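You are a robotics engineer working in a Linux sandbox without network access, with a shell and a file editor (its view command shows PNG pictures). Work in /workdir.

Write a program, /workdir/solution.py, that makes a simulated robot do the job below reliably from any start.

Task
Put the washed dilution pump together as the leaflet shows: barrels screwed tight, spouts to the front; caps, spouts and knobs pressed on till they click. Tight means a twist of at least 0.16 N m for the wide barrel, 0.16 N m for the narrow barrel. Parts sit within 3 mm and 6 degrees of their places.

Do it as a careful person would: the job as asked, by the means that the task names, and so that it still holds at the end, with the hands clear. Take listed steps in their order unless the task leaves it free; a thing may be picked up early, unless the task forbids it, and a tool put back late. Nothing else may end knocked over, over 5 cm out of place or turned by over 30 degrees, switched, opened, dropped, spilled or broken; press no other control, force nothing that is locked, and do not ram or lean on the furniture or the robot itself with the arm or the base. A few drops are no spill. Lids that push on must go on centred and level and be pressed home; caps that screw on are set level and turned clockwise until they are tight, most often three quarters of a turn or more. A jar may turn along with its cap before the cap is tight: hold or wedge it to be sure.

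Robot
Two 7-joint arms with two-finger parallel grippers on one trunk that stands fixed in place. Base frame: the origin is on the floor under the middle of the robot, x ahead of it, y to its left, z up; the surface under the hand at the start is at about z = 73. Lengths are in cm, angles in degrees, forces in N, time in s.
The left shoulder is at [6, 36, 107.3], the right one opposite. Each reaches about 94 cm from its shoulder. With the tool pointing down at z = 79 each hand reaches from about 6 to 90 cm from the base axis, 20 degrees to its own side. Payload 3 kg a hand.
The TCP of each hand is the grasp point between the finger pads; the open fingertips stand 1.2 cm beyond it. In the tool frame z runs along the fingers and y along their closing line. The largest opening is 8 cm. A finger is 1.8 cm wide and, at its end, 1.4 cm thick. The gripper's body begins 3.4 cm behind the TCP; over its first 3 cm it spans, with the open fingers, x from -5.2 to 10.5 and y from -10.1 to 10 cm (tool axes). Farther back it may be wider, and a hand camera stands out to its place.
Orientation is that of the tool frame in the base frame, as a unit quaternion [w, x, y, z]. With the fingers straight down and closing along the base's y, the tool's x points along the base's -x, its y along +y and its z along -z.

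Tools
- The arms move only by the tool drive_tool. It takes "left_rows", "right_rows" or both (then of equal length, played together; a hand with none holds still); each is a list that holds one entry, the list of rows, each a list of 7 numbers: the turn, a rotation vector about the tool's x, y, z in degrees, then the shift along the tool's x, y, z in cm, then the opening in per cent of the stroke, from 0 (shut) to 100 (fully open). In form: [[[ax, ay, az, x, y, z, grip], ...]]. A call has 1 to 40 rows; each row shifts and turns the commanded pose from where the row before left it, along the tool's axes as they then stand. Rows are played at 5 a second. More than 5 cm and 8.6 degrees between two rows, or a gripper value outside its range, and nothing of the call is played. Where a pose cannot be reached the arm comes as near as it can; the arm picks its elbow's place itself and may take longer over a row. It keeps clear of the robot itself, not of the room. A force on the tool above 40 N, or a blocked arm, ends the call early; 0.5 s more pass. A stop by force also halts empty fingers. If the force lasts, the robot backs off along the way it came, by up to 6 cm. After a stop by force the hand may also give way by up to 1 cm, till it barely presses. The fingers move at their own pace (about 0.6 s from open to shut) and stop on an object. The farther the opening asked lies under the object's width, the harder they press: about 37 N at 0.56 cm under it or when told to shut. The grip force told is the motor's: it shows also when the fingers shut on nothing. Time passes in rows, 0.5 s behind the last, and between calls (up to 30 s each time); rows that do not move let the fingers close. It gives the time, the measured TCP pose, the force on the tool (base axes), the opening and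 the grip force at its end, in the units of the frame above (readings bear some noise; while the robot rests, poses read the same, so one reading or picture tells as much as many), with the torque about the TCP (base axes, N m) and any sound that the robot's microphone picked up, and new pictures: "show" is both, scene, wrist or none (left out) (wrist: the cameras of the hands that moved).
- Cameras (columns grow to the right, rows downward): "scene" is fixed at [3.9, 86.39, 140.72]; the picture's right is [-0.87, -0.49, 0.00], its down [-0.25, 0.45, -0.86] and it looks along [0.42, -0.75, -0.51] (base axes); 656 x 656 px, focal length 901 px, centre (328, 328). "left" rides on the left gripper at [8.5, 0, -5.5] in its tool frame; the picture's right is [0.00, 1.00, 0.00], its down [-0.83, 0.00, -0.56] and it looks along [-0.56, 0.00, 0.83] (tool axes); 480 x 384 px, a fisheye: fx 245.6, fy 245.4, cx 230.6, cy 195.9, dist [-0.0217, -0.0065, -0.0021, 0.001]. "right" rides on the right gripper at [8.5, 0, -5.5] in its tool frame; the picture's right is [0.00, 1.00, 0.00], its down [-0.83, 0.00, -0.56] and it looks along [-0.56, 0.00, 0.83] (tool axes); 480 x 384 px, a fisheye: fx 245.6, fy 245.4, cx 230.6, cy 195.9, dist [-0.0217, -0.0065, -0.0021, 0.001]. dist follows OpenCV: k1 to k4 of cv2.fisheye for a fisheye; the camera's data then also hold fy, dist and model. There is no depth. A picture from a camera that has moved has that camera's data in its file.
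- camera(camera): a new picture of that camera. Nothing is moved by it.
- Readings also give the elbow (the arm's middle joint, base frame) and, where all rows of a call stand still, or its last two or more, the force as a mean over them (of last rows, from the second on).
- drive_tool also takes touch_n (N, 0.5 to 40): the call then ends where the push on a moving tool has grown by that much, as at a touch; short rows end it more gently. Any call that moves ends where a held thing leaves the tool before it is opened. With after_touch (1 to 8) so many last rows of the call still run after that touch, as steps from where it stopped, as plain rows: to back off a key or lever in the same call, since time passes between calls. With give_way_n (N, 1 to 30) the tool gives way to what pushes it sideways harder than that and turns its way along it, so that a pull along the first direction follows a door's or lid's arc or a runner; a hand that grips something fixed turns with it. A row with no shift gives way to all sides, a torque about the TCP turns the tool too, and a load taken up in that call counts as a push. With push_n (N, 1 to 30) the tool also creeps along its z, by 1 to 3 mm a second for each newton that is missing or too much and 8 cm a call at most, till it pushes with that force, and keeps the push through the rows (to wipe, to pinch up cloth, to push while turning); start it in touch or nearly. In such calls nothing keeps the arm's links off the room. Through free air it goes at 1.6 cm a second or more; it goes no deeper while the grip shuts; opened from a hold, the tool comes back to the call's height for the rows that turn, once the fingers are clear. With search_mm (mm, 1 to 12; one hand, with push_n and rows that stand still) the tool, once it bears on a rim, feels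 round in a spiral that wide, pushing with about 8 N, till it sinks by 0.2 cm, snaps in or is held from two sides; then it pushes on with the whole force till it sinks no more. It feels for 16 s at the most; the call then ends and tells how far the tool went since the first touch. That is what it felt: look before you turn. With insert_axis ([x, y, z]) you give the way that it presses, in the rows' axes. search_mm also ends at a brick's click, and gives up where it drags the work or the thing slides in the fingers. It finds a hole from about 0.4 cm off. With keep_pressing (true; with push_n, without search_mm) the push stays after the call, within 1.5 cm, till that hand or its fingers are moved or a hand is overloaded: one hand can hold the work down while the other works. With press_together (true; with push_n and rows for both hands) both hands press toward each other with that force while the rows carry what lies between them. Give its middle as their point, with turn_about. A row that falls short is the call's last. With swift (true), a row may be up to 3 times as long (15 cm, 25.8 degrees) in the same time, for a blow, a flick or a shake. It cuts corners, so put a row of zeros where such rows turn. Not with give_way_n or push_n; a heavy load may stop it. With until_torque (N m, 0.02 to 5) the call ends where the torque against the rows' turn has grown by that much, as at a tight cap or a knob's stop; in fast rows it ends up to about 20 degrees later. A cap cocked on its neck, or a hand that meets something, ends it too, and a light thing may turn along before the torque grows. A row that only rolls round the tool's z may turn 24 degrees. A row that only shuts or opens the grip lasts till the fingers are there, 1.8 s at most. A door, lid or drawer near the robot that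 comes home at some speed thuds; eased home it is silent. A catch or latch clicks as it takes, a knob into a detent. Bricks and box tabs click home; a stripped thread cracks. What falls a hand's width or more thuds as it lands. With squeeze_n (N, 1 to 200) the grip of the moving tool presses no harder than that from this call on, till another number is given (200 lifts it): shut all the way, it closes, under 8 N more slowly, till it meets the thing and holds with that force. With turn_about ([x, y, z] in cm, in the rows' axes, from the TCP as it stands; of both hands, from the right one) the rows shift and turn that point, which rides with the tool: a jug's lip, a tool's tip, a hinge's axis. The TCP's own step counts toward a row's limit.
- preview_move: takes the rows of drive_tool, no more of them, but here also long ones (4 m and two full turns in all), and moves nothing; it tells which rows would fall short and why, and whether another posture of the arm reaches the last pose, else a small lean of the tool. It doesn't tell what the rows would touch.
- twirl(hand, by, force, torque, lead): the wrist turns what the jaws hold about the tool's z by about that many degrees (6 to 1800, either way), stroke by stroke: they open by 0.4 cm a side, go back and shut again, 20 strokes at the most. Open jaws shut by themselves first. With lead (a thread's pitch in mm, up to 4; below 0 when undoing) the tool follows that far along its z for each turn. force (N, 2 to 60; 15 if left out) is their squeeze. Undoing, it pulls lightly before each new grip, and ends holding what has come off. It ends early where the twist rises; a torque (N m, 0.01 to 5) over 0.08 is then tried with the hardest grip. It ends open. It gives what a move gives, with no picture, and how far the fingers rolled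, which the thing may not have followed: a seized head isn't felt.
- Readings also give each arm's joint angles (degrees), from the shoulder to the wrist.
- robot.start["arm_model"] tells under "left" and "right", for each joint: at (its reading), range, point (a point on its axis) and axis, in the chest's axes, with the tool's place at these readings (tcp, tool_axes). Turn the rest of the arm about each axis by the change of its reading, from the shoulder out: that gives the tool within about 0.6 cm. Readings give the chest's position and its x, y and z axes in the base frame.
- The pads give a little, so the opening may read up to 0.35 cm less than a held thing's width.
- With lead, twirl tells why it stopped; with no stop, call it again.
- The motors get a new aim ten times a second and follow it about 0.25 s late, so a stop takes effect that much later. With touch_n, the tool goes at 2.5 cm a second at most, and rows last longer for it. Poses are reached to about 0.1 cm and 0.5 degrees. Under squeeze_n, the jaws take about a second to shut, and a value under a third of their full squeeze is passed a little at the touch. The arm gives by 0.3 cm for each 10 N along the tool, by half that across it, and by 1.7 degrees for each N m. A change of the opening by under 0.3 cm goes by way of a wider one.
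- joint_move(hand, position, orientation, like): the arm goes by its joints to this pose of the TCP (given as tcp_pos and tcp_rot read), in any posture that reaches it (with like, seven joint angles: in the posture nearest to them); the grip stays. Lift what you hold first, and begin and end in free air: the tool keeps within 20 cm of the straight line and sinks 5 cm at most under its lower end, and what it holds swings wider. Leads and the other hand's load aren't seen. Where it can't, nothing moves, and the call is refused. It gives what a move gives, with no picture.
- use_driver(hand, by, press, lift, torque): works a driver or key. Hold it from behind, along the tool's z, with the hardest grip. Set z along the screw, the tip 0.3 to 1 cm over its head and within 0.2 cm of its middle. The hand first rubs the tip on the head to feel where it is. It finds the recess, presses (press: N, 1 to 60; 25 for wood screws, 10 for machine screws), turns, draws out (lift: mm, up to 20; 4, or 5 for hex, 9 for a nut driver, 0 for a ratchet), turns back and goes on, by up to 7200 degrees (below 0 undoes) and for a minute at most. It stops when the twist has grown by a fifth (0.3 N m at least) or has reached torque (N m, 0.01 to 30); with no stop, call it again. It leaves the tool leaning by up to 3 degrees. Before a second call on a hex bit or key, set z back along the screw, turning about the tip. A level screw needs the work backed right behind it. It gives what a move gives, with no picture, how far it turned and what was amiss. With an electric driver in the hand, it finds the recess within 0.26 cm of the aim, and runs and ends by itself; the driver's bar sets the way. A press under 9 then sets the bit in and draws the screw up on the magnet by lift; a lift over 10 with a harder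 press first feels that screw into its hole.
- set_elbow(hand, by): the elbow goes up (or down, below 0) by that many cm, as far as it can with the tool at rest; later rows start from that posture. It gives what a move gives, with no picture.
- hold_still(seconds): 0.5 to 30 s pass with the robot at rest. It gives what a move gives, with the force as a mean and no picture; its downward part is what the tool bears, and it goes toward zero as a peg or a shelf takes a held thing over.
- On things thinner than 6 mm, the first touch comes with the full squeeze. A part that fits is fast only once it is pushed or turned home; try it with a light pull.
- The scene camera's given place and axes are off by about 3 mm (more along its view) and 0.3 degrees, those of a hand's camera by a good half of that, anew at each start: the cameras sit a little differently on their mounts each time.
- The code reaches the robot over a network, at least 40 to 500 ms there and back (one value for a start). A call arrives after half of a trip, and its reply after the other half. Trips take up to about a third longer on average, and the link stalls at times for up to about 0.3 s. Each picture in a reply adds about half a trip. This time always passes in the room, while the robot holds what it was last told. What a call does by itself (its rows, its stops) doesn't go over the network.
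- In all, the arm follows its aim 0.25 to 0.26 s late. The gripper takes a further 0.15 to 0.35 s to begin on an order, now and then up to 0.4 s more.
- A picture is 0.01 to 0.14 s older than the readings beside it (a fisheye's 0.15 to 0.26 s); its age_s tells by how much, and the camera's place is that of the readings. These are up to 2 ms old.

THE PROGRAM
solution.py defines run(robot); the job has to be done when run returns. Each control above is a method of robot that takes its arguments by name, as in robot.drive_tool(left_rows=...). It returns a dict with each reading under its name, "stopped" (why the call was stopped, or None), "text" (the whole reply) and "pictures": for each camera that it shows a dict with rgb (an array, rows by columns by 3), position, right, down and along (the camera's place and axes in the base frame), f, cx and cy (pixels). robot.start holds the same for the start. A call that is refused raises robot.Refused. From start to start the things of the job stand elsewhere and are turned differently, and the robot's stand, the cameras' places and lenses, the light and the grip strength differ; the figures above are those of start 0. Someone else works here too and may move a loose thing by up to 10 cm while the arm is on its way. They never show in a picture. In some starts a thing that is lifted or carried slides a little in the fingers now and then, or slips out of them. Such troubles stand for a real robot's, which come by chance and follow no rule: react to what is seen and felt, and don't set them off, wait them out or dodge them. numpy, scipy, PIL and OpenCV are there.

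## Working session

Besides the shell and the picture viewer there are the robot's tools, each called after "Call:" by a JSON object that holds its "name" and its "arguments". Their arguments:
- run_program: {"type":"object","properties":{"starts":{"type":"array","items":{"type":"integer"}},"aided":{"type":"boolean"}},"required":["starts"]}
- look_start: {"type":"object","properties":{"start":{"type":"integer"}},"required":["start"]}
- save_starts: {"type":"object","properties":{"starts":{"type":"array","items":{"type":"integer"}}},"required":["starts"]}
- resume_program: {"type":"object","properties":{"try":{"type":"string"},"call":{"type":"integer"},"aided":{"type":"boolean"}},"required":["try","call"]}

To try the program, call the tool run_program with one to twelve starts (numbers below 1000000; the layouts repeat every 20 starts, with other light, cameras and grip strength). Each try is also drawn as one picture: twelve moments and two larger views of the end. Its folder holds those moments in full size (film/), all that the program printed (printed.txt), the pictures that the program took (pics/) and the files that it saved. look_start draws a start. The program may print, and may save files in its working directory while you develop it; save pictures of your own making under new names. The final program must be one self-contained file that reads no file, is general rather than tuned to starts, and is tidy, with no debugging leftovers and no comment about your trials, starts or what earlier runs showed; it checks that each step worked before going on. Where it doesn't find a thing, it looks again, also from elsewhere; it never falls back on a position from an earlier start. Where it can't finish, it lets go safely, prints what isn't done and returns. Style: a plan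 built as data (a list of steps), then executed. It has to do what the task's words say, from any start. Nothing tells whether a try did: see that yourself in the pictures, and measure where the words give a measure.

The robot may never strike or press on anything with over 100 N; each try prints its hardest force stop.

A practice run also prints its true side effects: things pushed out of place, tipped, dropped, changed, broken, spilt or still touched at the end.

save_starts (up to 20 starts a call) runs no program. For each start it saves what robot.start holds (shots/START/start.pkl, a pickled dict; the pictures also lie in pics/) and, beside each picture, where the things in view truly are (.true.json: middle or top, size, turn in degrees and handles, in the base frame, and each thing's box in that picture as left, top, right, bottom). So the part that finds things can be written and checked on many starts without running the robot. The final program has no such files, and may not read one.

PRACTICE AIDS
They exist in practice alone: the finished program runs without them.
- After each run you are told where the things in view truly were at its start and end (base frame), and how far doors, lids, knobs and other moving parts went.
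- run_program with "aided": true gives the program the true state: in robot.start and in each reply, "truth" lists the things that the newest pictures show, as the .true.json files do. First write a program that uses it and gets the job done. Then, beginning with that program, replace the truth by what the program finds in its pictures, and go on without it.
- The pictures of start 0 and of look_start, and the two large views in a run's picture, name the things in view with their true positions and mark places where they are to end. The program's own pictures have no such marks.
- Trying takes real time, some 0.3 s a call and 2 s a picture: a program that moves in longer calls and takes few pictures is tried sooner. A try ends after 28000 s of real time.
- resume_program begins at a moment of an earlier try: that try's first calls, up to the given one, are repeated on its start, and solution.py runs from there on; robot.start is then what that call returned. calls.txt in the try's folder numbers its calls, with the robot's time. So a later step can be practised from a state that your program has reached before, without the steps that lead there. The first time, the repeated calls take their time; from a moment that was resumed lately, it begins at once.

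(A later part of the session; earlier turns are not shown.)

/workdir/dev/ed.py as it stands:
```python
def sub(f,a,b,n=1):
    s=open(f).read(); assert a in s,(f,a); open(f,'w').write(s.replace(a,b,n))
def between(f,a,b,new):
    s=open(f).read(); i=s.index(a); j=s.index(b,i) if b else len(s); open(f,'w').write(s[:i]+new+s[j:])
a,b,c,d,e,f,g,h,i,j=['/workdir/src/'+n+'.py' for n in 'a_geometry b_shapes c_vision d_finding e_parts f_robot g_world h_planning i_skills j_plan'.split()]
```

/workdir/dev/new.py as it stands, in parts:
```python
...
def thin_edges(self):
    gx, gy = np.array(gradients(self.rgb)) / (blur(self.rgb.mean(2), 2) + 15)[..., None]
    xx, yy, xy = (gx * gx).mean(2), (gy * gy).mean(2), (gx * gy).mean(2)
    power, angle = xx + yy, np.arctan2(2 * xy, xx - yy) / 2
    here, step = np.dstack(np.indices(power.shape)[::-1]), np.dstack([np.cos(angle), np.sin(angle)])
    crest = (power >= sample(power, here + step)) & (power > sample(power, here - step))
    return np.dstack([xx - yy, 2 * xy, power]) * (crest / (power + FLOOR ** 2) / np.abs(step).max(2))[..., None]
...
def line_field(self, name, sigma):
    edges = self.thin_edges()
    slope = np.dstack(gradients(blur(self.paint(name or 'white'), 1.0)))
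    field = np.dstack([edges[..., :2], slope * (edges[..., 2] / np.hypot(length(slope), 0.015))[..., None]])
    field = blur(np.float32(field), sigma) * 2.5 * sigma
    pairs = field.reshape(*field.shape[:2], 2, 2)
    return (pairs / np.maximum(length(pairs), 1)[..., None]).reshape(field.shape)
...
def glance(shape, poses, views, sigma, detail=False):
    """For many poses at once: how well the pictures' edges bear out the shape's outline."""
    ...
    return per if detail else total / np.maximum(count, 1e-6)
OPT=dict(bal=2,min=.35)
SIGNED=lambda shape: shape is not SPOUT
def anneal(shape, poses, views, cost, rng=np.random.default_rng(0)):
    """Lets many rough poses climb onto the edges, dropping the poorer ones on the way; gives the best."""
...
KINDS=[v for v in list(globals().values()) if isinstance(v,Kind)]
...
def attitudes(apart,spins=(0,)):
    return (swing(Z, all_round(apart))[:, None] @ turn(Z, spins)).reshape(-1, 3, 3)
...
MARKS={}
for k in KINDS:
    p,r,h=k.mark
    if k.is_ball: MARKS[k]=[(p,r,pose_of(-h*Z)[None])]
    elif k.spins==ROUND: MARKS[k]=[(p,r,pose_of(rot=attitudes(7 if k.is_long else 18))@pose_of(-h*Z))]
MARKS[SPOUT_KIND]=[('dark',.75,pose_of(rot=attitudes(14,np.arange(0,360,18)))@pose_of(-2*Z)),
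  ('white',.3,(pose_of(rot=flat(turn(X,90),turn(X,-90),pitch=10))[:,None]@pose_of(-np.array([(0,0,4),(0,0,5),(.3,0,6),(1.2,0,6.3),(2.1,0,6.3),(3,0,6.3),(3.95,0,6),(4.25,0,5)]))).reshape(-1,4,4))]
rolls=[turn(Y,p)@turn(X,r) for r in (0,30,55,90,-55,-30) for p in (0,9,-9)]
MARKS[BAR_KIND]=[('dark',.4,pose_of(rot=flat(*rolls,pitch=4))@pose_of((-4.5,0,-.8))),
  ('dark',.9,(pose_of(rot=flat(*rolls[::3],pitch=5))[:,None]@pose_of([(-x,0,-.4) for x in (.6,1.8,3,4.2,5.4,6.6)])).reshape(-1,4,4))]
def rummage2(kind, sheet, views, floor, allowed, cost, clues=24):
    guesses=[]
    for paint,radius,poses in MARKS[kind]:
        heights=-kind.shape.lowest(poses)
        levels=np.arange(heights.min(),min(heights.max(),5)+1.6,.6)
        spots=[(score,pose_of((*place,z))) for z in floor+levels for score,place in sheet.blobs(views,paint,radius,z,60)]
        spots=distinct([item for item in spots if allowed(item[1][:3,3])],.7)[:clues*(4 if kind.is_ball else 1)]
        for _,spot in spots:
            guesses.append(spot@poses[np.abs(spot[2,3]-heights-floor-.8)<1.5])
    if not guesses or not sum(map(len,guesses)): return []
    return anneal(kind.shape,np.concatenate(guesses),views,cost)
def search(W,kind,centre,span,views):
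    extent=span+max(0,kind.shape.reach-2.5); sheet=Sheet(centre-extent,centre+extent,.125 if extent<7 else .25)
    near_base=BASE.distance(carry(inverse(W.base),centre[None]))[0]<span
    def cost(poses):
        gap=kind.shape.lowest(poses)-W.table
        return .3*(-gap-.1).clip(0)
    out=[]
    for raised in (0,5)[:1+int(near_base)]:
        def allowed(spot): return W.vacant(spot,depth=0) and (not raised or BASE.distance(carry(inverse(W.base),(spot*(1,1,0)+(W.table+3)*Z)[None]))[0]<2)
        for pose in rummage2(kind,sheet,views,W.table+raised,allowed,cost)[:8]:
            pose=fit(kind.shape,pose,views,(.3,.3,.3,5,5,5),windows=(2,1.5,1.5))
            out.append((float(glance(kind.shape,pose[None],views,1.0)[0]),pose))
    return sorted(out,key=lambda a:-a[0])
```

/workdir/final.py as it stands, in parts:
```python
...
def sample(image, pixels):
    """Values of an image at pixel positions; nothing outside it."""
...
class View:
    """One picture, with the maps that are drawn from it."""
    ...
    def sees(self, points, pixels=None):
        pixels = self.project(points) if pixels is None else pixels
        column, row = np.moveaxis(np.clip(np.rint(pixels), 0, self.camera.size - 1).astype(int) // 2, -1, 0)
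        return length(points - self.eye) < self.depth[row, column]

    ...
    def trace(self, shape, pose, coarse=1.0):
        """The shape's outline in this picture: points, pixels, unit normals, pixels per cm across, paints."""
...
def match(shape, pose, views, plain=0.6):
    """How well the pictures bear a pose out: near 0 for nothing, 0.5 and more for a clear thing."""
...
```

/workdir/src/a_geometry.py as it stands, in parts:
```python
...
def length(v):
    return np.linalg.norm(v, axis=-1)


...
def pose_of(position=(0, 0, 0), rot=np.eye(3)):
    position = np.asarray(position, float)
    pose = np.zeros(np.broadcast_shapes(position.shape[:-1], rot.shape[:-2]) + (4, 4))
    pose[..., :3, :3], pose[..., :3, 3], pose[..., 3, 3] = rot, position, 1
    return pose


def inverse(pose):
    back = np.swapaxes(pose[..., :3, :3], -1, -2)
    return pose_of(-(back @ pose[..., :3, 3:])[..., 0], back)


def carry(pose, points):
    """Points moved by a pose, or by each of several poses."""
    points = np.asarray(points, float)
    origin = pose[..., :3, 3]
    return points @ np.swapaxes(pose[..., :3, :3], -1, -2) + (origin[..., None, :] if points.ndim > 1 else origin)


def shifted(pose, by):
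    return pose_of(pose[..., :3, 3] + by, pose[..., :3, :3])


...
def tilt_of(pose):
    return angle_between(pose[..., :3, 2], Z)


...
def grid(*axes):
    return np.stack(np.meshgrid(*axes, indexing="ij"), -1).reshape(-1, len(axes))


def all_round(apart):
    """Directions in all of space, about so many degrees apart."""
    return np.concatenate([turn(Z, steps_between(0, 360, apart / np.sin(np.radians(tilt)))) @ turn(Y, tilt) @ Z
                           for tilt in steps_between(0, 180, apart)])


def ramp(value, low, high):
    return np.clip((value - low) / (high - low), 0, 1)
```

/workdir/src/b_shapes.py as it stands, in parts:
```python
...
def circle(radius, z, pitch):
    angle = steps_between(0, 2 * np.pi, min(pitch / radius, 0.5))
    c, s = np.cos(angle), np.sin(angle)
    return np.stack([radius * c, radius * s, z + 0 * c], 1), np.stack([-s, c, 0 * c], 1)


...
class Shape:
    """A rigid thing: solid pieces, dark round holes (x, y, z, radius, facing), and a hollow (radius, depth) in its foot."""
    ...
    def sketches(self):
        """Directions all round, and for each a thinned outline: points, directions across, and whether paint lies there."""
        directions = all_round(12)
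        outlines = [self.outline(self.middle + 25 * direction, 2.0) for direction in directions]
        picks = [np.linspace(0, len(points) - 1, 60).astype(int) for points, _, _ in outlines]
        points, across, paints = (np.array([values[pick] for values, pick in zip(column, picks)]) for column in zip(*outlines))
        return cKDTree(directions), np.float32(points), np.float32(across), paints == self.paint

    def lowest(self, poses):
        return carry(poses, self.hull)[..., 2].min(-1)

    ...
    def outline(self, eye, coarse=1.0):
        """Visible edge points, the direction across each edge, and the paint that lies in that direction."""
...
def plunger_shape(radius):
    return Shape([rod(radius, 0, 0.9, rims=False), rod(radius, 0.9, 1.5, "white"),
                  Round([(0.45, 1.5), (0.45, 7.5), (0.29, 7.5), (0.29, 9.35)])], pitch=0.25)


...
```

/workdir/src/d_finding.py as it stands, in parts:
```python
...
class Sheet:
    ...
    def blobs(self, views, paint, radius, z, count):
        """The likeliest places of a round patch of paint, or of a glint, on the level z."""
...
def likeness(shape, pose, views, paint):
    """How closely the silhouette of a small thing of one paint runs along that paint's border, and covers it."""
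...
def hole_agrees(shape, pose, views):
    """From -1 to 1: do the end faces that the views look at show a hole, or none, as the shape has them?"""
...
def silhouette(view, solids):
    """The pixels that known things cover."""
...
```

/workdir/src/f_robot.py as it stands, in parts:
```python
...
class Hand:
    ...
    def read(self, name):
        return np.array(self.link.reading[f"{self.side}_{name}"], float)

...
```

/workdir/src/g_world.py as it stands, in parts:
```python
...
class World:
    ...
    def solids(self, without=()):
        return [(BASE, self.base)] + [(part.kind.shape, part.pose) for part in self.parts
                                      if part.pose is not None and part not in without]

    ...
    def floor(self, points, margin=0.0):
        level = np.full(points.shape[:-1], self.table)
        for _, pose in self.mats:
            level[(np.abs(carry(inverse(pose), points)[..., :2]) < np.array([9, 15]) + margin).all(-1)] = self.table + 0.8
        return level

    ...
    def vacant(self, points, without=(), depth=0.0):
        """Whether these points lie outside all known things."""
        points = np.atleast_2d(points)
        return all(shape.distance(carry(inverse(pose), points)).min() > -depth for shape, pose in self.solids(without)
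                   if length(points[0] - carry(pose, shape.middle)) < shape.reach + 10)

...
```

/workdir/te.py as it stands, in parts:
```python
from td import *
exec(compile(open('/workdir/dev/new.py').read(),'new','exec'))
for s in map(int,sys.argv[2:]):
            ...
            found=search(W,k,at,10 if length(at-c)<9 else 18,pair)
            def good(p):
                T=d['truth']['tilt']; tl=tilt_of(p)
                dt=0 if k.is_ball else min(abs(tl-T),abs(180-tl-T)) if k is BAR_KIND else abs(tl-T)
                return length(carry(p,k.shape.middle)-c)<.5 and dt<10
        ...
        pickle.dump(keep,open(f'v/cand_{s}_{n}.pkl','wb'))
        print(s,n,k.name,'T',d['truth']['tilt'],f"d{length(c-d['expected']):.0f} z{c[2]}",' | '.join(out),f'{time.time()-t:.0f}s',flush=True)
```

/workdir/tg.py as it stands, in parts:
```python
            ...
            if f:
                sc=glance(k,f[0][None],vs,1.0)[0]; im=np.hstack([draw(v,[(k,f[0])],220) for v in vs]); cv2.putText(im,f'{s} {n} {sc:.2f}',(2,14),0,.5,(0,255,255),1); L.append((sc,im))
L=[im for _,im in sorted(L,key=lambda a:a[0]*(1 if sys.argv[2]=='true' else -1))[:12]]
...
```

```bash
cd /workdir && cat > t3.py <<'E'
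from th import *
OPT.update(bal=1.5,min=.45)
L=[]
for k,vs,P,lab,*_ in D:
    if (lab==2).any():
        p=P[lab==2][0]; sc=glance(k.shape,p[None],vs,1.0)[0]; ims=[]
        for v in vs:
            pts,px,nr,_,paints=v.trace(k.shape,p); c=(px.min(0)+px.max(0))/2; half=np.ptp(px,axis=0).max()*.6+4; z=330/2/half; M=np.array([[z,0,165-z*c[0]],[0,z,165-z*c[1]]])
            im=v.pixels[...,::-1].copy(); e=v.thin_edges()[...,2]; im=(255*(im/255.)**.75).astype(np.uint8)
            im=cv2.warpAffine(im,M,(330,330),flags=cv2.INTER_CUBIC)
            a,b,cc,dd=sample(v.line_field(k.shape.paint,1.0),px).T; nx,ny=nr.T
            ag=np.where((paints==k.shape.paint)&SIGNED(k.shape),cc*nx+dd*ny,a*(nx*nx-ny*ny)+2*b*nx*ny)
            for u,g in zip(px,ag): q=M@[*u,1]; cv2.circle(im,(int(q[0]*16),int(q[1]*16)),20,(0,int(255*np.clip(g*1.5,0,1)),int(255*np.clip(1.5-g*2,0,1))),-1,cv2.LINE_AA,4)
            cv2.putText(im,f'{sc:.2f}',(2,14),0,.5,(0,255,255),1); ims.append(im)
        L.append((k.name,sc,np.hstack(ims)))
out=[]
for name in dict.fromkeys(a[0] for a in L):
    M=sorted([a for a in L if a[0]==name],key=lambda a:a[1]); out.append(np.hstack([M[0][2],M[min(2,len(M)-1)][2]]))
cv2.imwrite('v/a.png',np.vstack(out[:4]))
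E
OMP_NUM_THREADS=1 python3 t3.py spout,bar
```

```text
(no output)
```

View /workdir/v/a.png

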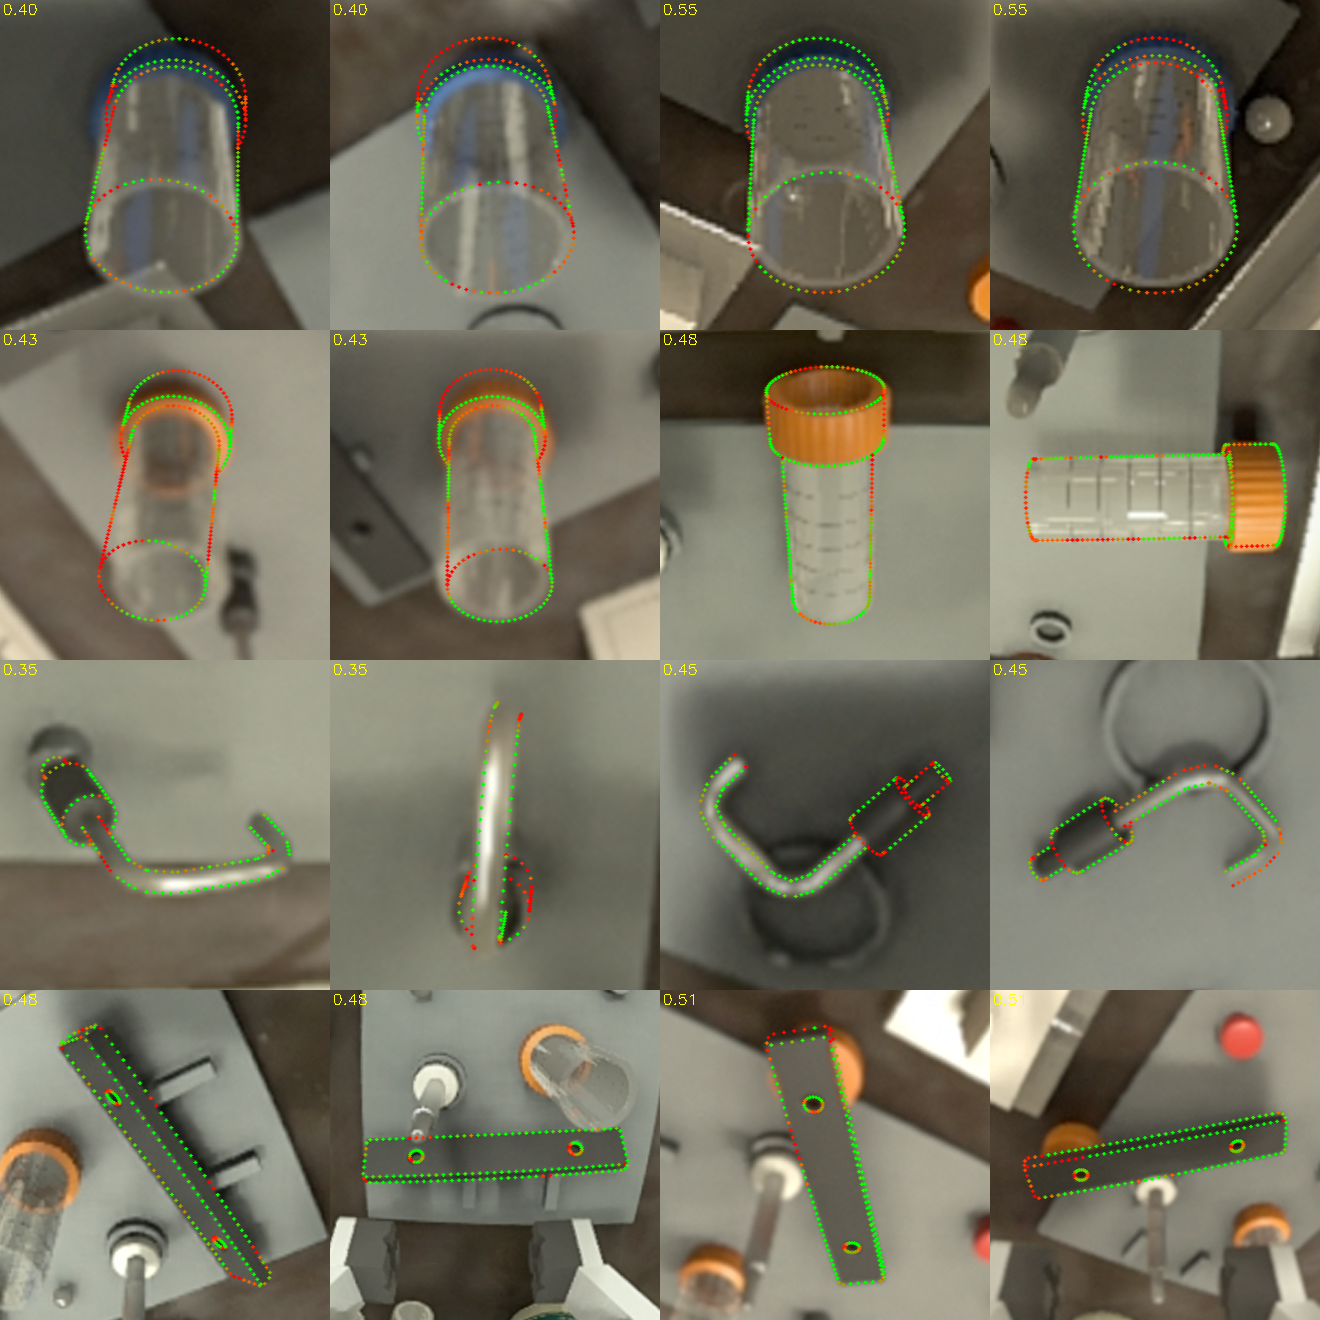

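```bash
cd /workdir && python3 - <<'E'
exec(open('/workdir/dev/ed.py').read())
n='/workdir/dev/new.py'
sub(n,"OPT=dict(bal=2,min=.35)","OPT=dict(bal=1.5,min=.45)")
sub(n,"MARKS[SPOUT_KIND]=",'''for k in KINDS:
    p,r,h=k.mark
    if r>1.1:
        off=grid(*[np.arange(-4,5)*.6]*2,[0]); off=off[length(off)<r+.3]
        rots=np.concatenate([k.attitudes(lie)[::1 if abs(lie[1])>30 else 3] for lie in (0*Z,*k.lies)])
        more=(pose_of(off)[:,None]@pose_of(rot=rots)@pose_of(-h*Z)).reshape(-1,4,4)
        MARKS[k]=[(p,r,np.concatenate([MARKS[k][0][2],more]))]
MARKS[SPOUT_KIND]=''')
sub(n,'''    edges = self.thin_edges()
''','''    edges = self.thin_edges() * self.unexplained[..., None]
''')
sub(n,'def search(','''View.unexplained=np.ones((384,480),np.float32)
def explain(view,things,leaflet):
    mask=np.ones(view.pixels.shape[:2],np.float32)
    for shape,pose in things:
        points,pixels,*_=view.trace(shape,pose,.25)
        pixels=np.rint(pixels[view.sees(points,pixels)]).astype(int)
        for p in pixels: cv2.circle(mask,tuple(p.tolist()),2,OPT['known'],-1)
    if leaflet is not None: mask*=1-(1-OPT['known'])*silhouette(view,[(LEAFLET,leaflet)])
    view.unexplained=mask; View.line_field.cache_clear()
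OPT['known']=.3
def search(''')
sub(n,"    out=[]\n    for raised","    out=[]\n    for v in views: explain(v,W.solids()+W.mats,W.leaflet)\n    for raised")
E
export OMP_NUM_THREADS=1; (timeout 560 python3 te.py spout,bar,plunger 102 105 106 109 > o1.txt 2>&1 &); timeout 560 python3 te.py spout,bar,plunger 111 112 114 119 > o2.txt 2>&1; cat o1.txt o2.txt | sort -k3,4 -s
```

```text
102 5 handle bar T 40 d2 z74.9 BAD - 0.41 - | ok 0.59 0.48 - 7s
105 6 handle bar T 45 d3 z74.9 ok 0.55 0.46 0.24 | ok 0.49 0.37 0.32 12s
106 5 handle bar T 0 d1 z75.2 ok 0.68 - - | ok 0.61 0.44 - 6s
109 6 handle bar T 0 d1 z75.2 ok 0.67 0.54 - | ok 0.70 0.54 - 7s
111 6 handle bar T 0 d3 z75.2 ok 0.61 0.38 - | ok 0.67 0.50 - 7s
112 6 handle bar T 90 d2 z74.2 ok 0.37 0.30 0.20 | ok 0.36 0.27 0.25 13s
114 6 handle bar T 180 d10 z74.2 BAD - 0.21 0.21 | BAD - 0.23 0.23 | ok 0.68 0.47 0.24 19s
119 6 handle bar T 7 d3 z75.1 ok 0.49 0.35 0.35 | ok 0.56 0.41 0.24 13s
102 1 narrow barrel T 93 d10 z75.5 ok 0.66 0.15 0.15 | ok 0.55 0.44 0.15 | ok 0.57 - - 8s
105 1 narrow barrel T 0 d1 z78.0 ok 0.66 - - | ok 0.63 - - 3s
106 1 narrow barrel T 0 d0 z78.0 ok 0.54 - - | ok 0.56 - - 3s
109 1 narrow barrel T 0 d0 z78.0 ok 0.62 - - | ok 0.62 - - 3s
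111 1 narrow barrel T 90 d10 z75.2 ok 0.54 0.44 0.20 | ok 0.57 0.21 0.21 | ok 0.47 0.21 0.21 10s
112 1 narrow barrel T 0 d4 z78.0 ok 0.54 0.49 - | ok 0.61 - - | ok 0.58 - - 5s
114 1 narrow barrel T 93 d6 z75.5 ok 0.61 - - | ok 0.56 - - | ok 0.57 0.45 - 5s
119 1 narrow barrel T 0 d0 z78.0 ok 0.54 0.48 - | ok 0.54 0.43 - 4s
102 4 narrow plunger T 79 d6 z75.0 BAD - 0.32 0.32 | ok 0.37 0.34 0.21 | BAD 0.26 0.36 0.36 9s
105 5 narrow plunger T 0 d0 z78.5 BAD - 0.32 0.32 | ok 0.52 0.44 0.28 6s
106 4 narrow plunger T 0 d2 z78.5 ok 0.45 0.38 0.19 | ok 0.49 0.37 0.26 6s
109 5 narrow plunger T 0 d0 z78.5 ok 0.49 0.44 0.24 | BAD - 0.28 0.28 6s
111 5 narrow plunger T 88 d8 z74.3 ok 0.48 0.41 0.41 | BAD - 0.41 0.36 | ok 0.42 0.37 0.21 9s
112 5 narrow plunger T 0 d3 z78.5 BAD - 0.25 0.25 | BAD - 0.36 0.36 | BAD - 0.25 0.25 9s
114 5 narrow plunger T 0 d0 z78.5 BAD 0.40 0.42 0.31 | BAD - 0.30 0.30 6s
119 5 narrow plunger T 0 d4 z78.5 ok 0.42 0.34 0.21 | ok 0.50 0.34 0.19 | ok 0.42 0.30 0.30 9s
102 2 spout T 90 d14 z73.5 ok 0.53 0.49 0.30 | ok 0.47 0.44 0.29 | ok 0.48 - - 17s
102 3 spout T 90 d3 z74.0 ok 0.54 0.29 0.29 | ok 0.50 0.24 0.24 11s
105 2 spout T 17 d1 z77.2 ok 0.57 0.51 - | ok 0.56 0.44 0.44 6s
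105 3 spout T 90 d3 z74.3 ok 0.47 0.42 0.42 | ok 0.49 0.37 0.37 12s
109 2 spout T 93 d5 z74.0 ok 0.49 0.31 0.31 | ok 0.53 0.27 0.27 | ok 0.52 - - 14s
109 3 spout T 90 d5 z78.5 ok 0.52 0.48 0.36 | ok 0.57 0.52 0.30 | ok 0.57 0.52 - 17s
111 2 spout T 4 d0 z77.2 ok 0.38 0.36 0.36 | ok 0.49 0.41 0.37 8s
111 3 spout T 23 d1 z77.0 ok 0.53 0.40 - | BAD - 0.41 0.38 6s
112 2 spout T 82 d5 z74.4 ok 0.50 0.25 0.25 | ok 0.46 0.23 0.23 | ok 0.58 - - 14s
112 3 spout T 113 d3 z74.5 ok 0.53 0.34 0.34 | ok 0.49 0.40 0.28 12s
114 2 spout T 91 d4 z74.4 ok 0.53 - - | ok 0.50 0.45 - | ok 0.59 - - 9s
114 3 spout T 65 d3 z74.7 BAD - 0.41 0.41 | BAD - 0.36 0.36 6s
119 2 spout T 3 d0 z77.2 BAD - 0.34 0.34 | ok 0.49 - - 7s
119 3 spout T 3 d0 z77.2 ok 0.52 0.40 - | ok 0.49 - - 7s
102 0 wide barrel T 0 d3 z78.0 ok 0.63 0.16 0.16 | ok 0.61 - - | ok 0.61 0.43 - 6s
105 0 wide barrel T 18 d1 z77.9 ok 0.51 - - | ok 0.51 0.38 - 3s
106 0 wide barrel T 0 d3 z78.0 ok 0.55 - - | ok 0.61 - - 3s
109 0 wide barrel T 13 d1 z77.8 ok 0.55 - - | ok 0.63 0.18 0.18 4s
111 0 wide barrel T 0 d0 z78.0 ok 0.52 - - | ok 0.56 - - 4s
112 0 wide barrel T 0 d0 z78.0 ok 0.50 - - | ok 0.52 - - 4s
114 0 wide barrel T 0 d1 z78.0 ok 0.65 - - | ok 0.65 0.53 - 3s
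119 0 wide barrel T 97 d7 z76.7 ok 0.58 0.48 0.20 | ok 0.59 0.18 0.18 | ok 0.58 0.40 0.13 7s
105 4 wide plunger T 0 d1 z77.7 ok 0.53 0.44 - | ok 0.50 0.44 - 5s
106 3 wide plunger T 5 d2 z78.6 ok 0.54 0.52 0.52 | ok 0.52 0.44 0.44 4s
109 4 wide plunger T 0 d6 z82.7 ok 0.41 0.34 0.34 | ok 0.44 0.40 0.40 | BAD 0.39 0.41 0.41 10s
111 4 wide plunger T 1 d5 z80.4 ok 0.35 0.34 0.34 | BAD - 0.36 0.36 | ok 0.40 0.37 0.37 10s
112 4 wide plunger T 0 d5 z77.7 ok 0.50 0.41 0.41 | ok 0.58 0.45 - | ok 0.52 0.39 0.35 6s
114 4 wide plunger T 0 d4 z78.5 ok 0.61 0.46 - | ok 0.62 - - | ok 0.57 0.48 0.38 6s
119 4 wide plunger T 103 d12 z74.3 ok 0.59 0.50 0.23 | ok 0.53 0.44 0.18 | ok 0.51 0.38 - 9s
```

```bash
cd /workdir && sed -i 's/M\[0\]\[2\],M\[min(2,len(M)-1)\]\[2\]\]))/M[0][2],M[2][2]])); out.append(np.hstack([M[4][2],M[-1][2]]))/' t3.py && OMP_NUM_THREADS=1 python3 t3.py plunger
```

```text
(no output)
```

View /workdir/v/a.png

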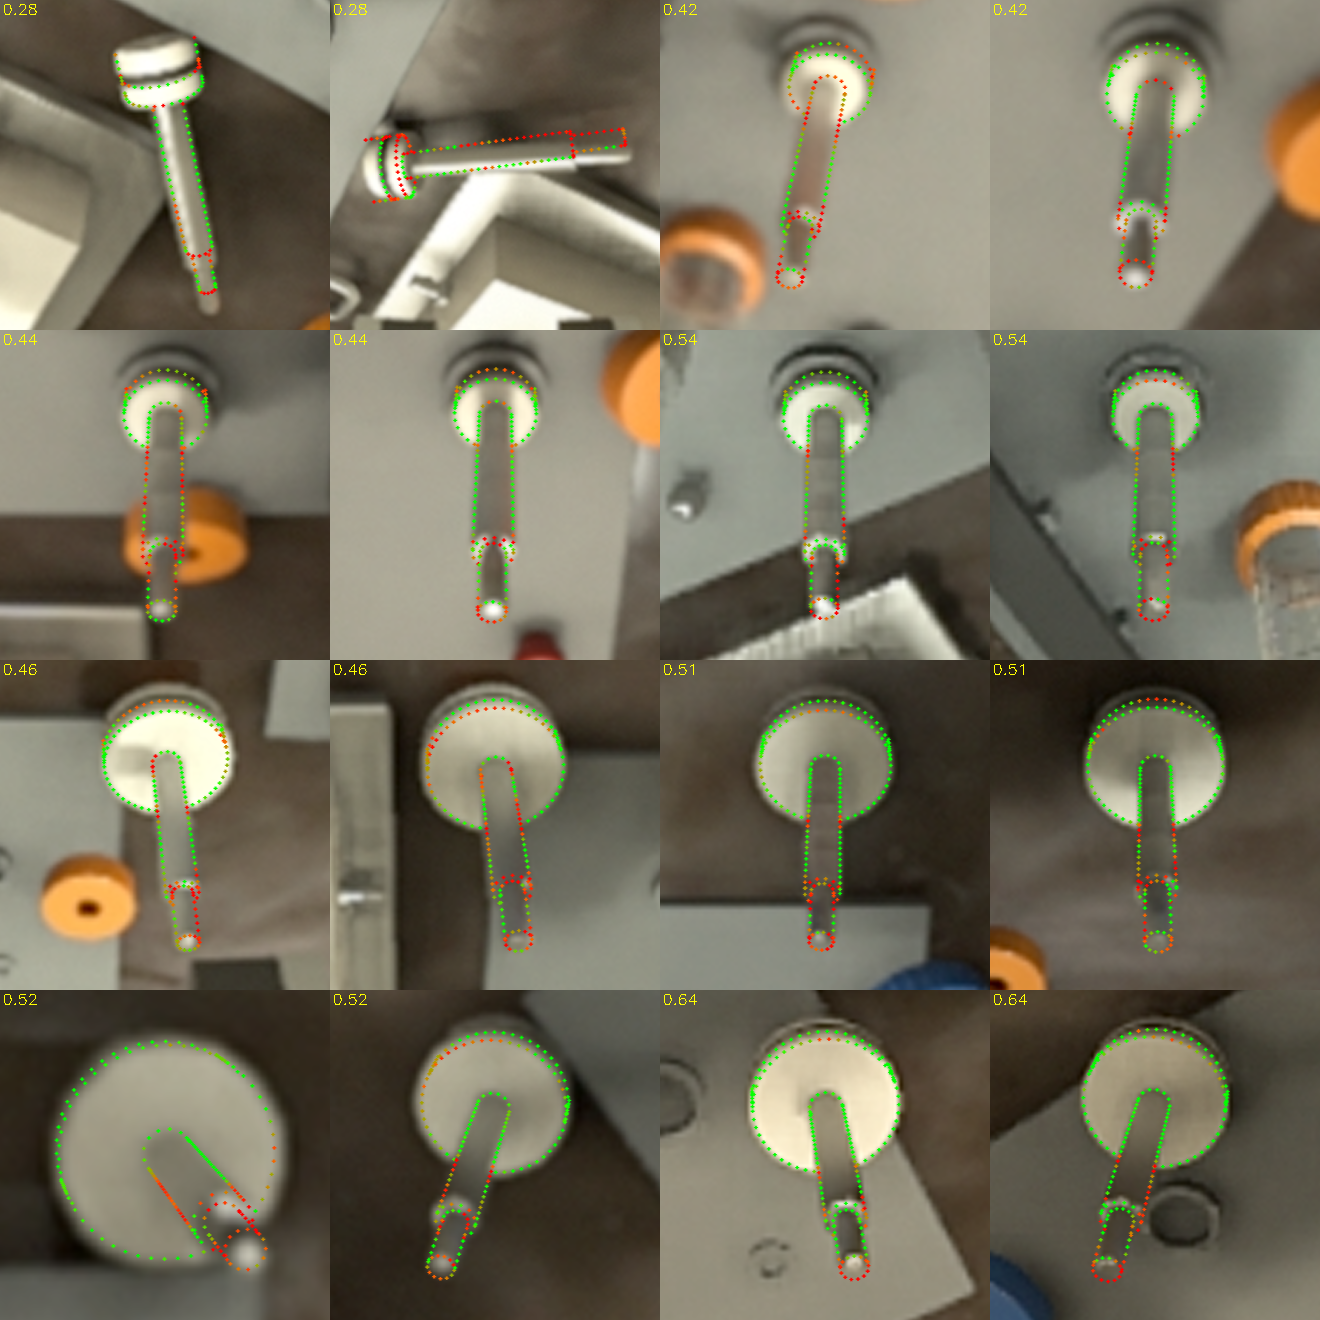

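```bash
cd /workdir && python3 - <<'E'
exec(open('/workdir/dev/ed.py').read())
n='/workdir/dev/new.py'
sub(b,"outlines = [self.outline(self.middle + 25 * direction, 2.0) for direction in directions]","outlines = [self.outline(self.middle + 25 * direction, 0.6) for direction in directions]")
sub(b,'''Shape([rod(radius, 0, 0.9, rims=False), rod(radius, 0.9, 1.5, "white"),''','''Shape([rod(radius, 0, 0.9, rims=False), rod(radius, 0, 0.5, "white"), rod(radius, 0.9, 1.5, "white"),''')
between(n,'def rummage2','View.unexplained=','''def rummage2(W, kind, sheet, views, allowed, cost):
    guesses=[]
    for paint,radius,poses in MARKS[kind]:
        heights=-kind.shape.lowest(poses); clues=int(np.clip(OPT['budget']/len(poses),8,60))
        for z in W.table+np.arange(heights.min(),12,.6):
            spots=np.array([(*place,z) for _,place in sheet.blobs(views,paint,radius,z,150)]).reshape(-1,3)
            low=W.floor(spots,-1); high=support(W,spots); n=0
            for spot,a,b in zip(spots,low,high):
                ok=(z-heights>a-.45)&(z-heights<b+1.2)&(heights<5)
                if ok.any() and n<clues and allowed(spot):
                    guesses.append(shifted(poses[ok],spot)); n+=1
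    if not guesses: return []
    OPT['n']=sum(map(len,guesses))
    return anneal(kind.shape,np.concatenate(guesses),views,cost)
OPT['budget']=30000
def support(W,spots):
    over=np.abs(carry(inverse(W.base),spots)[:,:2])
    cells=((spots[:,:2]-W.ground.low)/W.ground.pitch).astype(int).clip(0,np.array(W.heights.shape)-1)
    return np.maximum.reduce([W.floor(spots,1),W.table+5*(over<(6.5,10)).all(1),np.minimum(W.heights[tuple(cells.T)],W.table+2.5)])
''')
between(n,"    for raised in (0,5)",None,'''    for pose in rummage2(W,kind,sheet,views,lambda spot: W.vacant(spot,depth=.2),cost)[:8]:
        pose=fit(kind.shape,pose,views,(.3,.3,.3,5,5,5),windows=(2,1.5,1.5))
        out.append((float(glance(kind.shape,pose[None],views,1.0)[0]),pose))
    return sorted(out,key=lambda a:-a[0])
''')
sub('/workdir/te.py',"f'{time.time()-t:.0f}s'","f'{time.time()-t:.0f}s',OPT['n']")
E
export OMP_NUM_THREADS=1; (timeout 560 python3 te.py spout,handle,plunger 102 105 106 109 > o1.txt 2>&1 &); timeout 560 python3 te.py spout,handle,plunger 111 112 114 119 > o2.txt 2>&1; cat o1.txt o2.txt | sort -k3,4 -s
```

```text
102 5 handle bar T 40 d2 z74.9 BAD 0.48 0.50 - | ok 0.62 0.51 - 13s 205056
105 6 handle bar T 45 d3 z74.9 ok 0.64 0.50 - | ok 0.61 0.50 - 17s 328536
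106 5 handle bar T 0 d1 z75.2 ok 0.66 0.56 - | ok 0.59 - - 18s 318168
109 6 handle bar T 0 d1 z75.2 ok 0.62 0.50 - | ok 0.66 - - 18s 320130
111 6 handle bar T 0 d3 z75.2 ok 0.60 0.38 - | ok 0.67 - - 13s 219204
112 6 handle bar T 90 d2 z74.2 ok 0.37 0.35 0.31 | ok 0.38 0.30 0.30 27s 533178
114 6 handle bar T 180 d10 z74.2 ok 0.66 - - | BAD - 0.31 0.27 | ok 0.71 - - 37s 488736
119 6 handle bar T 7 d3 z75.1 ok 0.48 0.39 - | ok 0.55 - - 23s 426690
102 4 narrow plunger T 79 d6 z75.0 BAD 0.36 0.38 - | ok 0.47 0.42 - | ok 0.43 0.35 - 12s 84735
105 5 narrow plunger T 0 d0 z78.5 ok 0.53 0.50 - | BAD 0.49 0.53 - 7s 106284
106 4 narrow plunger T 0 d2 z78.5 BAD - 0.44 - | BAD - 0.48 - 8s 110033
109 5 narrow plunger T 0 d0 z78.5 ok 0.54 0.48 - | ok 0.53 0.46 - 7s 108698
111 5 narrow plunger T 88 d8 z74.3 ok 0.46 0.44 - | BAD - 0.37 0.37 | ok 0.48 0.40 - 13s 127363
112 5 narrow plunger T 0 d3 z78.5 ok 0.54 0.50 - | ok 0.48 0.48 - | BAD 0.45 0.45 - 10s 86486
114 5 narrow plunger T 0 d0 z78.5 BAD 0.46 0.48 - | ok 0.50 0.44 - 7s 100645
119 5 narrow plunger T 0 d4 z78.5 ok 0.49 0.45 - | ok 0.47 0.46 - | BAD 0.36 0.43 - 10s 82583
102 2 spout T 90 d14 z73.5 ok 0.56 0.48 - | ok 0.49 0.48 - | ok 0.50 - - 31s 180137
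102 3 spout T 90 d3 z74.0 ok 0.57 - - | ok 0.54 - - 22s 356940
105 2 spout T 17 d1 z77.2 ok 0.60 0.49 - | ok 0.56 0.47 - 15s 241415
105 3 spout T 90 d3 z74.3 ok 0.51 - - | ok 0.48 - - 19s 348150
109 2 spout T 93 d5 z74.0 ok 0.53 0.37 0.37 | ok 0.53 0.44 - | ok 0.56 - - 22s 229732
109 3 spout T 90 d5 z78.5 ok 0.52 - - | ok 0.57 - - | ok 0.57 0.51 - 40s 500236
111 2 spout T 4 d0 z77.2 BAD - 0.35 0.35 | ok 0.50 - - 16s 237808
111 3 spout T 23 d1 z77.0 ok 0.49 - - | BAD - 0.39 0.37 14s 240461
112 2 spout T 82 d5 z74.4 ok 0.52 0.47 - | ok 0.44 - - | ok 0.55 - - 21s 225348
112 3 spout T 113 d3 z74.5 ok 0.51 0.38 - | ok 0.52 0.39 - 21s 391611
114 2 spout T 91 d4 z74.4 ok 0.51 0.48 - | ok 0.49 - - | ok 0.58 - - 21s 218805
114 3 spout T 65 d3 z74.7 ok 0.41 0.38 - | ok 0.40 0.35 0.33 14s 213827
119 2 spout T 3 d0 z77.2 BAD - 0.38 0.38 | ok 0.53 0.36 0.36 15s 264465
119 3 spout T 3 d0 z77.2 ok 0.50 0.43 - | ok 0.49 - - 15s 235300
105 4 wide plunger T 0 d1 z77.7 ok 0.61 0.51 - | ok 0.60 0.53 - 8s 105433
106 3 wide plunger T 5 d2 z78.6 BAD - 0.47 0.47 | ok 0.52 0.48 - 8s 113353
109 4 wide plunger T 0 d6 z82.7 BAD 0.35 0.38 0.30 | ok 0.40 0.35 - | BAD 0.32 0.32 0.27 14s 172082
111 4 wide plunger T 1 d5 z80.4 ok 0.41 0.36 - | BAD 0.38 0.40 - | BAD 0.34 0.38 - 12s 99093
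112 4 wide plunger T 0 d5 z77.7 ok 0.57 0.54 - | ok 0.53 0.48 - | ok 0.51 0.49 - 9s 82568
114 4 wide plunger T 0 d4 z78.5 ok 0.53 0.51 0.51 | ok 0.63 0.51 - | ok 0.56 0.46 - 11s 94125
119 4 wide plunger T 103 d12 z74.3 ok 0.65 - - | ok 0.62 - - | ok 0.58 0.47 - 14s 94355
```

```bash
cd /workdir && python3 - <<'E'
exec(open('/workdir/dev/ed.py').read())
n='/workdir/dev/new.py'
sub(n,'''        gap=kind.shape.lowest(poses)-W.table
        return .3*(-gap-.1).clip(0)''','''        points=carry(poses,kind.shape.corners); gap=(points[...,2]-W.floor(points,-.3)).min(-1) if len(poses)<1500 or 1 else 0
        return .3*(-gap-.1).clip(0)+.06*ramp(gap,.2,.5)+(0 if OPT.get('not') is None else 1.*(length(carry(poses,kind.shape.middle)-OPT['not'])<kind.shape.reach+1.5))''')
sub(n,"KINDS=[","Shape.corners=functools.cached_property(lambda s: s.hull[np.unique((all_round(25)@s.hull.T).argmax(1))]); Shape.corners.__set_name__(Shape,'corners')\nKINDS=[")
sub(n,"out.append((float(glance(kind.shape,pose[None],views,1.0)[0]),pose))","out.append((float(glance(kind.shape,pose[None],views,1.0)[0]-cost(pose[None])[0]),pose))")
sub(n,"OPT['budget']=30000","OPT['budget']=20000")
sub('/workdir/te.py',"            def good(p):","            if os.environ.get('FALSE') and pair is not near: OPT['not']=c; found=sorted(found+[f for f in search(W,k,at,10,pair) if f[0]>0],key=lambda f:-f[0]); OPT['not']=None\n            def good(p):")
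E
export OMP_NUM_THREADS=1 FALSE=1; (timeout 570 python3 te.py cage,knob,cap 102 105 106 109 > o1.txt 2>&1 &); timeout 570 python3 te.py cage,knob,cap 111 112 114 119 > o2.txt 2>&1; cat o1.txt o2.txt | sort -k3,4 -s
```

```text
102 7 blue cage T 128 d6 z74.4 BAD 0.52 0.56 0.18 | ok 0.54 0.49 0.22 | ok 0.60 0.56 - 9s 15458
105 9 blue cage T 0 d7 z74.3 ok 0.72 0.61 - | ok 0.67 0.57 0.03 | ok 0.66 0.48 - 7s 2521
106 8 blue cage T 0 d4 z75.1 ok 0.58 0.56 - | ok 0.65 0.52 - | ok 0.65 0.44 - 6s 2895
109 9 blue cage T 0 d4 z75.1 ok 0.69 0.58 0.26 | ok 0.73 0.54 0.24 | ok 0.72 0.53 - 7s 7231
111 9 blue cage T 0 d3 z75.1 ok 0.69 0.53 0.29 | ok 0.69 0.57 0.32 | ok 0.70 0.53 - 8s 7937
112 9 blue cage T 0 d0 z75.1 ok 0.68 0.55 - | ok 0.69 0.53 - 5s 2895
114 9 blue cage T 128 d4 z74.4 ok 0.78 0.29 0.29 | ok 0.74 0.70 0.29 | ok 0.66 0.61 - 8s 15495
119 8 blue cage T 58 d5 z74.4 ok 0.49 0.46 0.23 | ok 0.56 0.40 0.18 | ok 0.55 0.38 - 6s 2521
102 6 blue cap T 10 d4 z74.9 ok 0.74 0.24 0.24 | ok 0.68 0.15 0.15 | ok 0.78 - - 8s 9539
105 7 blue cap T 155 d6 z74.8 BAD - 0.40 0.36 | ok 0.31 0.29 0.26 | ok 0.64 0.58 - 7s 13771
106 6 blue cap T 170 d6 z74.1 ok 0.51 0.12 0.12 | ok 0.49 0.15 0.15 | ok 0.61 0.48 - 8s 5042
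109 7 blue cap T 0 d0 z73.6 ok 0.84 0.26 0.26 | ok 0.85 0.24 0.24 7s 25473
111 7 blue cap T 7 d4 z74.8 ok 0.72 0.19 0.19 | ok 0.71 0.49 0.21 | ok 0.70 - - 8s 11484
112 7 blue cap T 18 d6 z79.5 ok 0.48 0.29 0.20 | ok 0.55 0.38 0.19 6s 10715
114 7 blue cap T 0 d5 z73.6 ok 0.84 0.17 0.17 | ok 0.79 0.19 0.19 | ok 0.82 - - 6s 3183
119 7 blue cap T 0 d0 z74.4 ok 0.82 0.60 0.42 | ok 0.76 0.36 0.36 6s 15235
102 9 knob T 0 d2 z74.7 ok 0.67 0.60 0.22 | ok 0.70 0.55 0.26 5s 1014
102 10 knob T 180 d5 z78.9 BAD 0.47 0.47 0.26 | ok 0.56 0.47 0.28 4s 2180
105 11 knob T 180 d3 z73.9 ok 0.57 0.57 0.13 | ok 0.53 0.48 0.20 | ok 0.56 0.47 - 6s 2936
105 12 knob T 0 d0 z74.7 ok 0.70 0.63 0.11 | ok 0.71 0.64 0.12 4s 1211
106 10 knob T 0 d2 z73.9 ok 0.66 0.56 0.22 | ok 0.63 0.60 0.20 4s 2385
106 11 knob T 83 d9 z74.0 ok 0.61 0.57 0.20 | BAD 0.56 0.57 0.20 | ok 0.57 0.57 - 6s 2444
111 10 knob T 0 d0 z73.9 ok 0.70 0.61 0.16 | BAD 0.65 0.65 0.10 5s 4798
111 11 knob T 83 d5 z74.0 ok 0.61 0.56 0.13 | BAD 0.57 0.57 0.14 | ok 0.57 0.56 - 6s 1626
112 11 knob T 83 d5 z74.0 ok 0.60 0.59 0.14 | BAD 0.61 0.63 0.13 | BAD 0.55 0.57 - 6s 5468
112 12 knob T 0 d2 z73.9 ok 0.70 0.64 0.12 | ok 0.68 0.58 0.15 5s 7796
114 11 knob T 180 d21 z73.9 BAD - 0.22 0.22 | BAD - 0.26 0.26 | ok 0.65 0.56 - 6s 4662
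114 12 knob T 180 d9 z73.9 BAD 0.62 0.63 0.09 | BAD 0.58 0.60 0.11 | BAD 0.60 0.62 - 6s 5750
119 9 knob T 180 d13 z74.7 ok 0.74 0.68 0.18 | ok 0.70 0.60 0.14 | ok 0.65 0.59 - 7s 7374
119 10 knob T 83 d27 z74.0 BAD - 0.15 0.15 | BAD - 0.16 0.16 | ok 0.56 0.51 - 7s 3629
102 8 orange cage T 68 d3 z74.0 ok 0.49 0.46 0.12 | ok 0.58 0.54 0.10 | ok 0.60 0.50 - 6s 2652
105 10 orange cage T 68 d2 z74.8 ok 0.65 0.60 0.17 | ok 0.63 0.55 0.16 5s 4292
106 9 orange cage T 68 d4 z74.8 BAD 0.49 0.50 0.18 | BAD 0.53 0.53 0.17 | BAD 0.57 0.58 - 6s 3592
112 10 orange cage T 108 d2 z74.0 ok 0.65 0.62 0.17 | ok 0.61 0.56 0.15 6s 8700
114 10 orange cage T 0 d5 z79.3 ok 0.47 0.45 0.20 | ok 0.49 0.41 0.21 6s 11468
105 8 orange cap T 168 d2 z74.8 BAD 0.45 0.50 0.16 | BAD 0.47 0.47 0.14 6s 9515
106 7 orange cap T 0 d0 z73.6 ok 0.73 0.59 0.21 | ok 0.70 0.23 0.23 6s 18838
109 8 orange cap T 154 d6 z74.4 ok 0.61 0.56 0.23 | ok 0.59 0.51 0.20 | BAD 0.59 0.61 - 10s 33703
111 8 orange cap T 0 d2 z74.4 ok 0.70 0.41 0.34 | ok 0.73 0.46 0.46 7s 13326
112 8 orange cap T 0 d3 z74.4 ok 0.77 0.18 0.18 | ok 0.77 0.43 0.19 6s 13894
114 8 orange cap T 0 d3 z73.6 ok 0.77 0.41 0.26 | ok 0.72 0.26 0.26 6s 25728
```

```bash
cd /workdir && cat > t3.py <<'E'
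from th import *
U=[(k,vs,P[lab==2][0]) for k,vs,P,lab,*_ in D if (lab==2).any() and tilt_of(P[lab==2][0])>120]
for k0 in (BLUE_CAP,ORANGE_CAP):
  R=k0.shape.pieces[0].profile[0][0]
  for wall in (.2,.26,.32,.38):
    row=[]
    for depth in (.6,.8,.9,1.0):
        sh=Shape([rod(R,0,1.3,k0.shape.paint)],[(0,0,1.3,.5,1),(0,0,depth,.5,-1)],(R-wall,depth),R/10)
        row.append(np.mean([match(sh,fit(sh,p,vs,(.3,.3,.3,5,5,5),windows=(2,1.5,1.5)),vs) for k,vs,p in U if k is k0]))
    print(k0.name,wall,np.round(row,3))
E
OMP_NUM_THREADS=1 python3 t3.py cap; cat > t3.py <<'E'
from th import *
rows=[]
for k,vs,P,lab,*_ in D:
    m=lab>0
    if (lab==2).any() and (lab==1).any():
        P=P[m]; rows.append((k.name,lab[m],np.array([glance(k.shape,P,vs,1.0),glance(k.shape,P,vs,.7),[match(k.shape,p,vs) for p in P],[likeness(k.shape,p,vs,k.mark[0]) for p in P],[hole_agrees(k.shape,p,vs) for p in P]]),np.array([tilt_of(p) for p in P]))) 
pickle.dump(rows,open('v/rows.pkl','wb'))
for w in ((1,0,0,0,0),(0,1,0,0,0),(0,0,1,0,0),(0,0,0,1,0),(1,0,0,0,.1),(0,0,1,0,.1),(0,0,0,1,.1),(1,0,1,0,.1),(1,0,0,1,.1),(1,0,1,1,.1),(1,0,1,1,.2),(2,0,0,1,.2)):
    r={}
    for name,lab,F,T in rows:
        sc=np.array(w)@F; good=T[lab==2][0]; bad=(lab==1)&(np.abs(T-good)>25)
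        if bad.any(): r.setdefault(name,[]).append(sc[~bad].max()-sc[bad].max())
    print(w,{k:f'{np.sum(np.array(v)<0)}/{len(v)} {min(v):.2f}' for k,v in r.items()})
E
OMP_NUM_THREADS=1 python3 t3.py cage,knob,cap
```

```text
blue cap 0.2 [0.66 0.69 0.69 0.69]
blue cap 0.26 [0.65 0.68 0.69 0.69]
blue cap 0.32 [0.65 0.67 0.68 0.67]
blue cap 0.38 [0.64 0.66 0.67 0.66]
orange cap 0.2 [0.74 0.76 0.76 0.77]
orange cap 0.26 [0.73 0.75 0.76 0.76]
orange cap 0.32 [0.73 0.75 0.76 0.75]
orange cap 0.38 [0.72 0.74 0.75 0.75]
(1, 0, 0, 0, 0) {'blue cage': '0/22 0.03', 'orange cage': '3/12 -0.02', 'knob': '9/33 -0.03', 'blue cap': '0/4 0.01', 'orange cap': '0/8 0.00'}
(0, 1, 0, 0, 0) {'blue cage': '0/22 0.03', 'orange cage': '1/12 -0.01', 'knob': '2/33 -0.02', 'blue cap': '0/4 0.00', 'orange cap': '1/8 -0.01'}
(0, 0, 1, 0, 0) {'blue cage': '0/22 0.04', 'orange cage': '0/12 0.01', 'knob': '10/33 -0.23', 'blue cap': '0/4 0.06', 'orange cap': '0/8 0.05'}
(0, 0, 0, 1, 0) {'blue cage': '0/22 0.01', 'orange cage': '1/12 -0.00', 'knob': '0/33 0.05', 'blue cap': '0/4 0.02', 'orange cap': '0/8 0.01'}
(1, 0, 0, 0, 0.1) {'blue cage': '0/22 0.00', 'orange cage': '2/12 -0.02', 'knob': '7/33 -0.10', 'blue cap': '1/4 -0.08', 'orange cap': '2/8 -0.11'}
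(0, 0, 1, 0, 0.1) {'blue cage': '2/22 -0.06', 'orange cage': '0/12 0.03', 'knob': '10/33 -0.33', 'blue cap': '1/4 -0.04', 'orange cap': '2/8 -0.05'}
(0, 0, 0, 1, 0.1) {'blue cage': '0/22 0.09', 'orange cage': '0/12 0.06', 'knob': '0/33 0.06', 'blue cap': '1/4 -0.12', 'orange cap': '2/8 -0.09'}
(1, 0, 1, 0, 0.1) {'blue cage': '0/22 0.06', 'orange cage': '0/12 0.02', 'knob': '10/33 -0.33', 'blue cap': '1/4 -0.01', 'orange cap': '1/8 -0.02'}
(1, 0, 0, 1, 0.1) {'blue cage': '0/22 0.23', 'orange cage': '0/12 0.04', 'knob': '0/33 0.06', 'blue cap': '1/4 -0.07', 'orange cap': '2/8 -0.01'}
(1, 0, 1, 1, 0.1) {'blue cage': '0/22 0.29', 'orange cage': '0/12 0.08', 'knob': '5/33 -0.14', 'blue cap': '0/4 0.03', 'orange cap': '0/8 0.08'}
(1, 0, 1, 1, 0.2) {'blue cage': '0/22 0.17', 'orange cage': '0/12 0.08', 'knob': '5/33 -0.24', 'blue cap': '1/4 -0.10', 'orange cap': '2/8 -0.06'}
(2, 0, 0, 1, 0.2) {'blue cage': '0/22 0.26', 'orange cage': '0/12 0.03', 'knob': '2/33 -0.02', 'blue cap': '1/4 -0.13', 'orange cap': '2/8 -0.12'}
```

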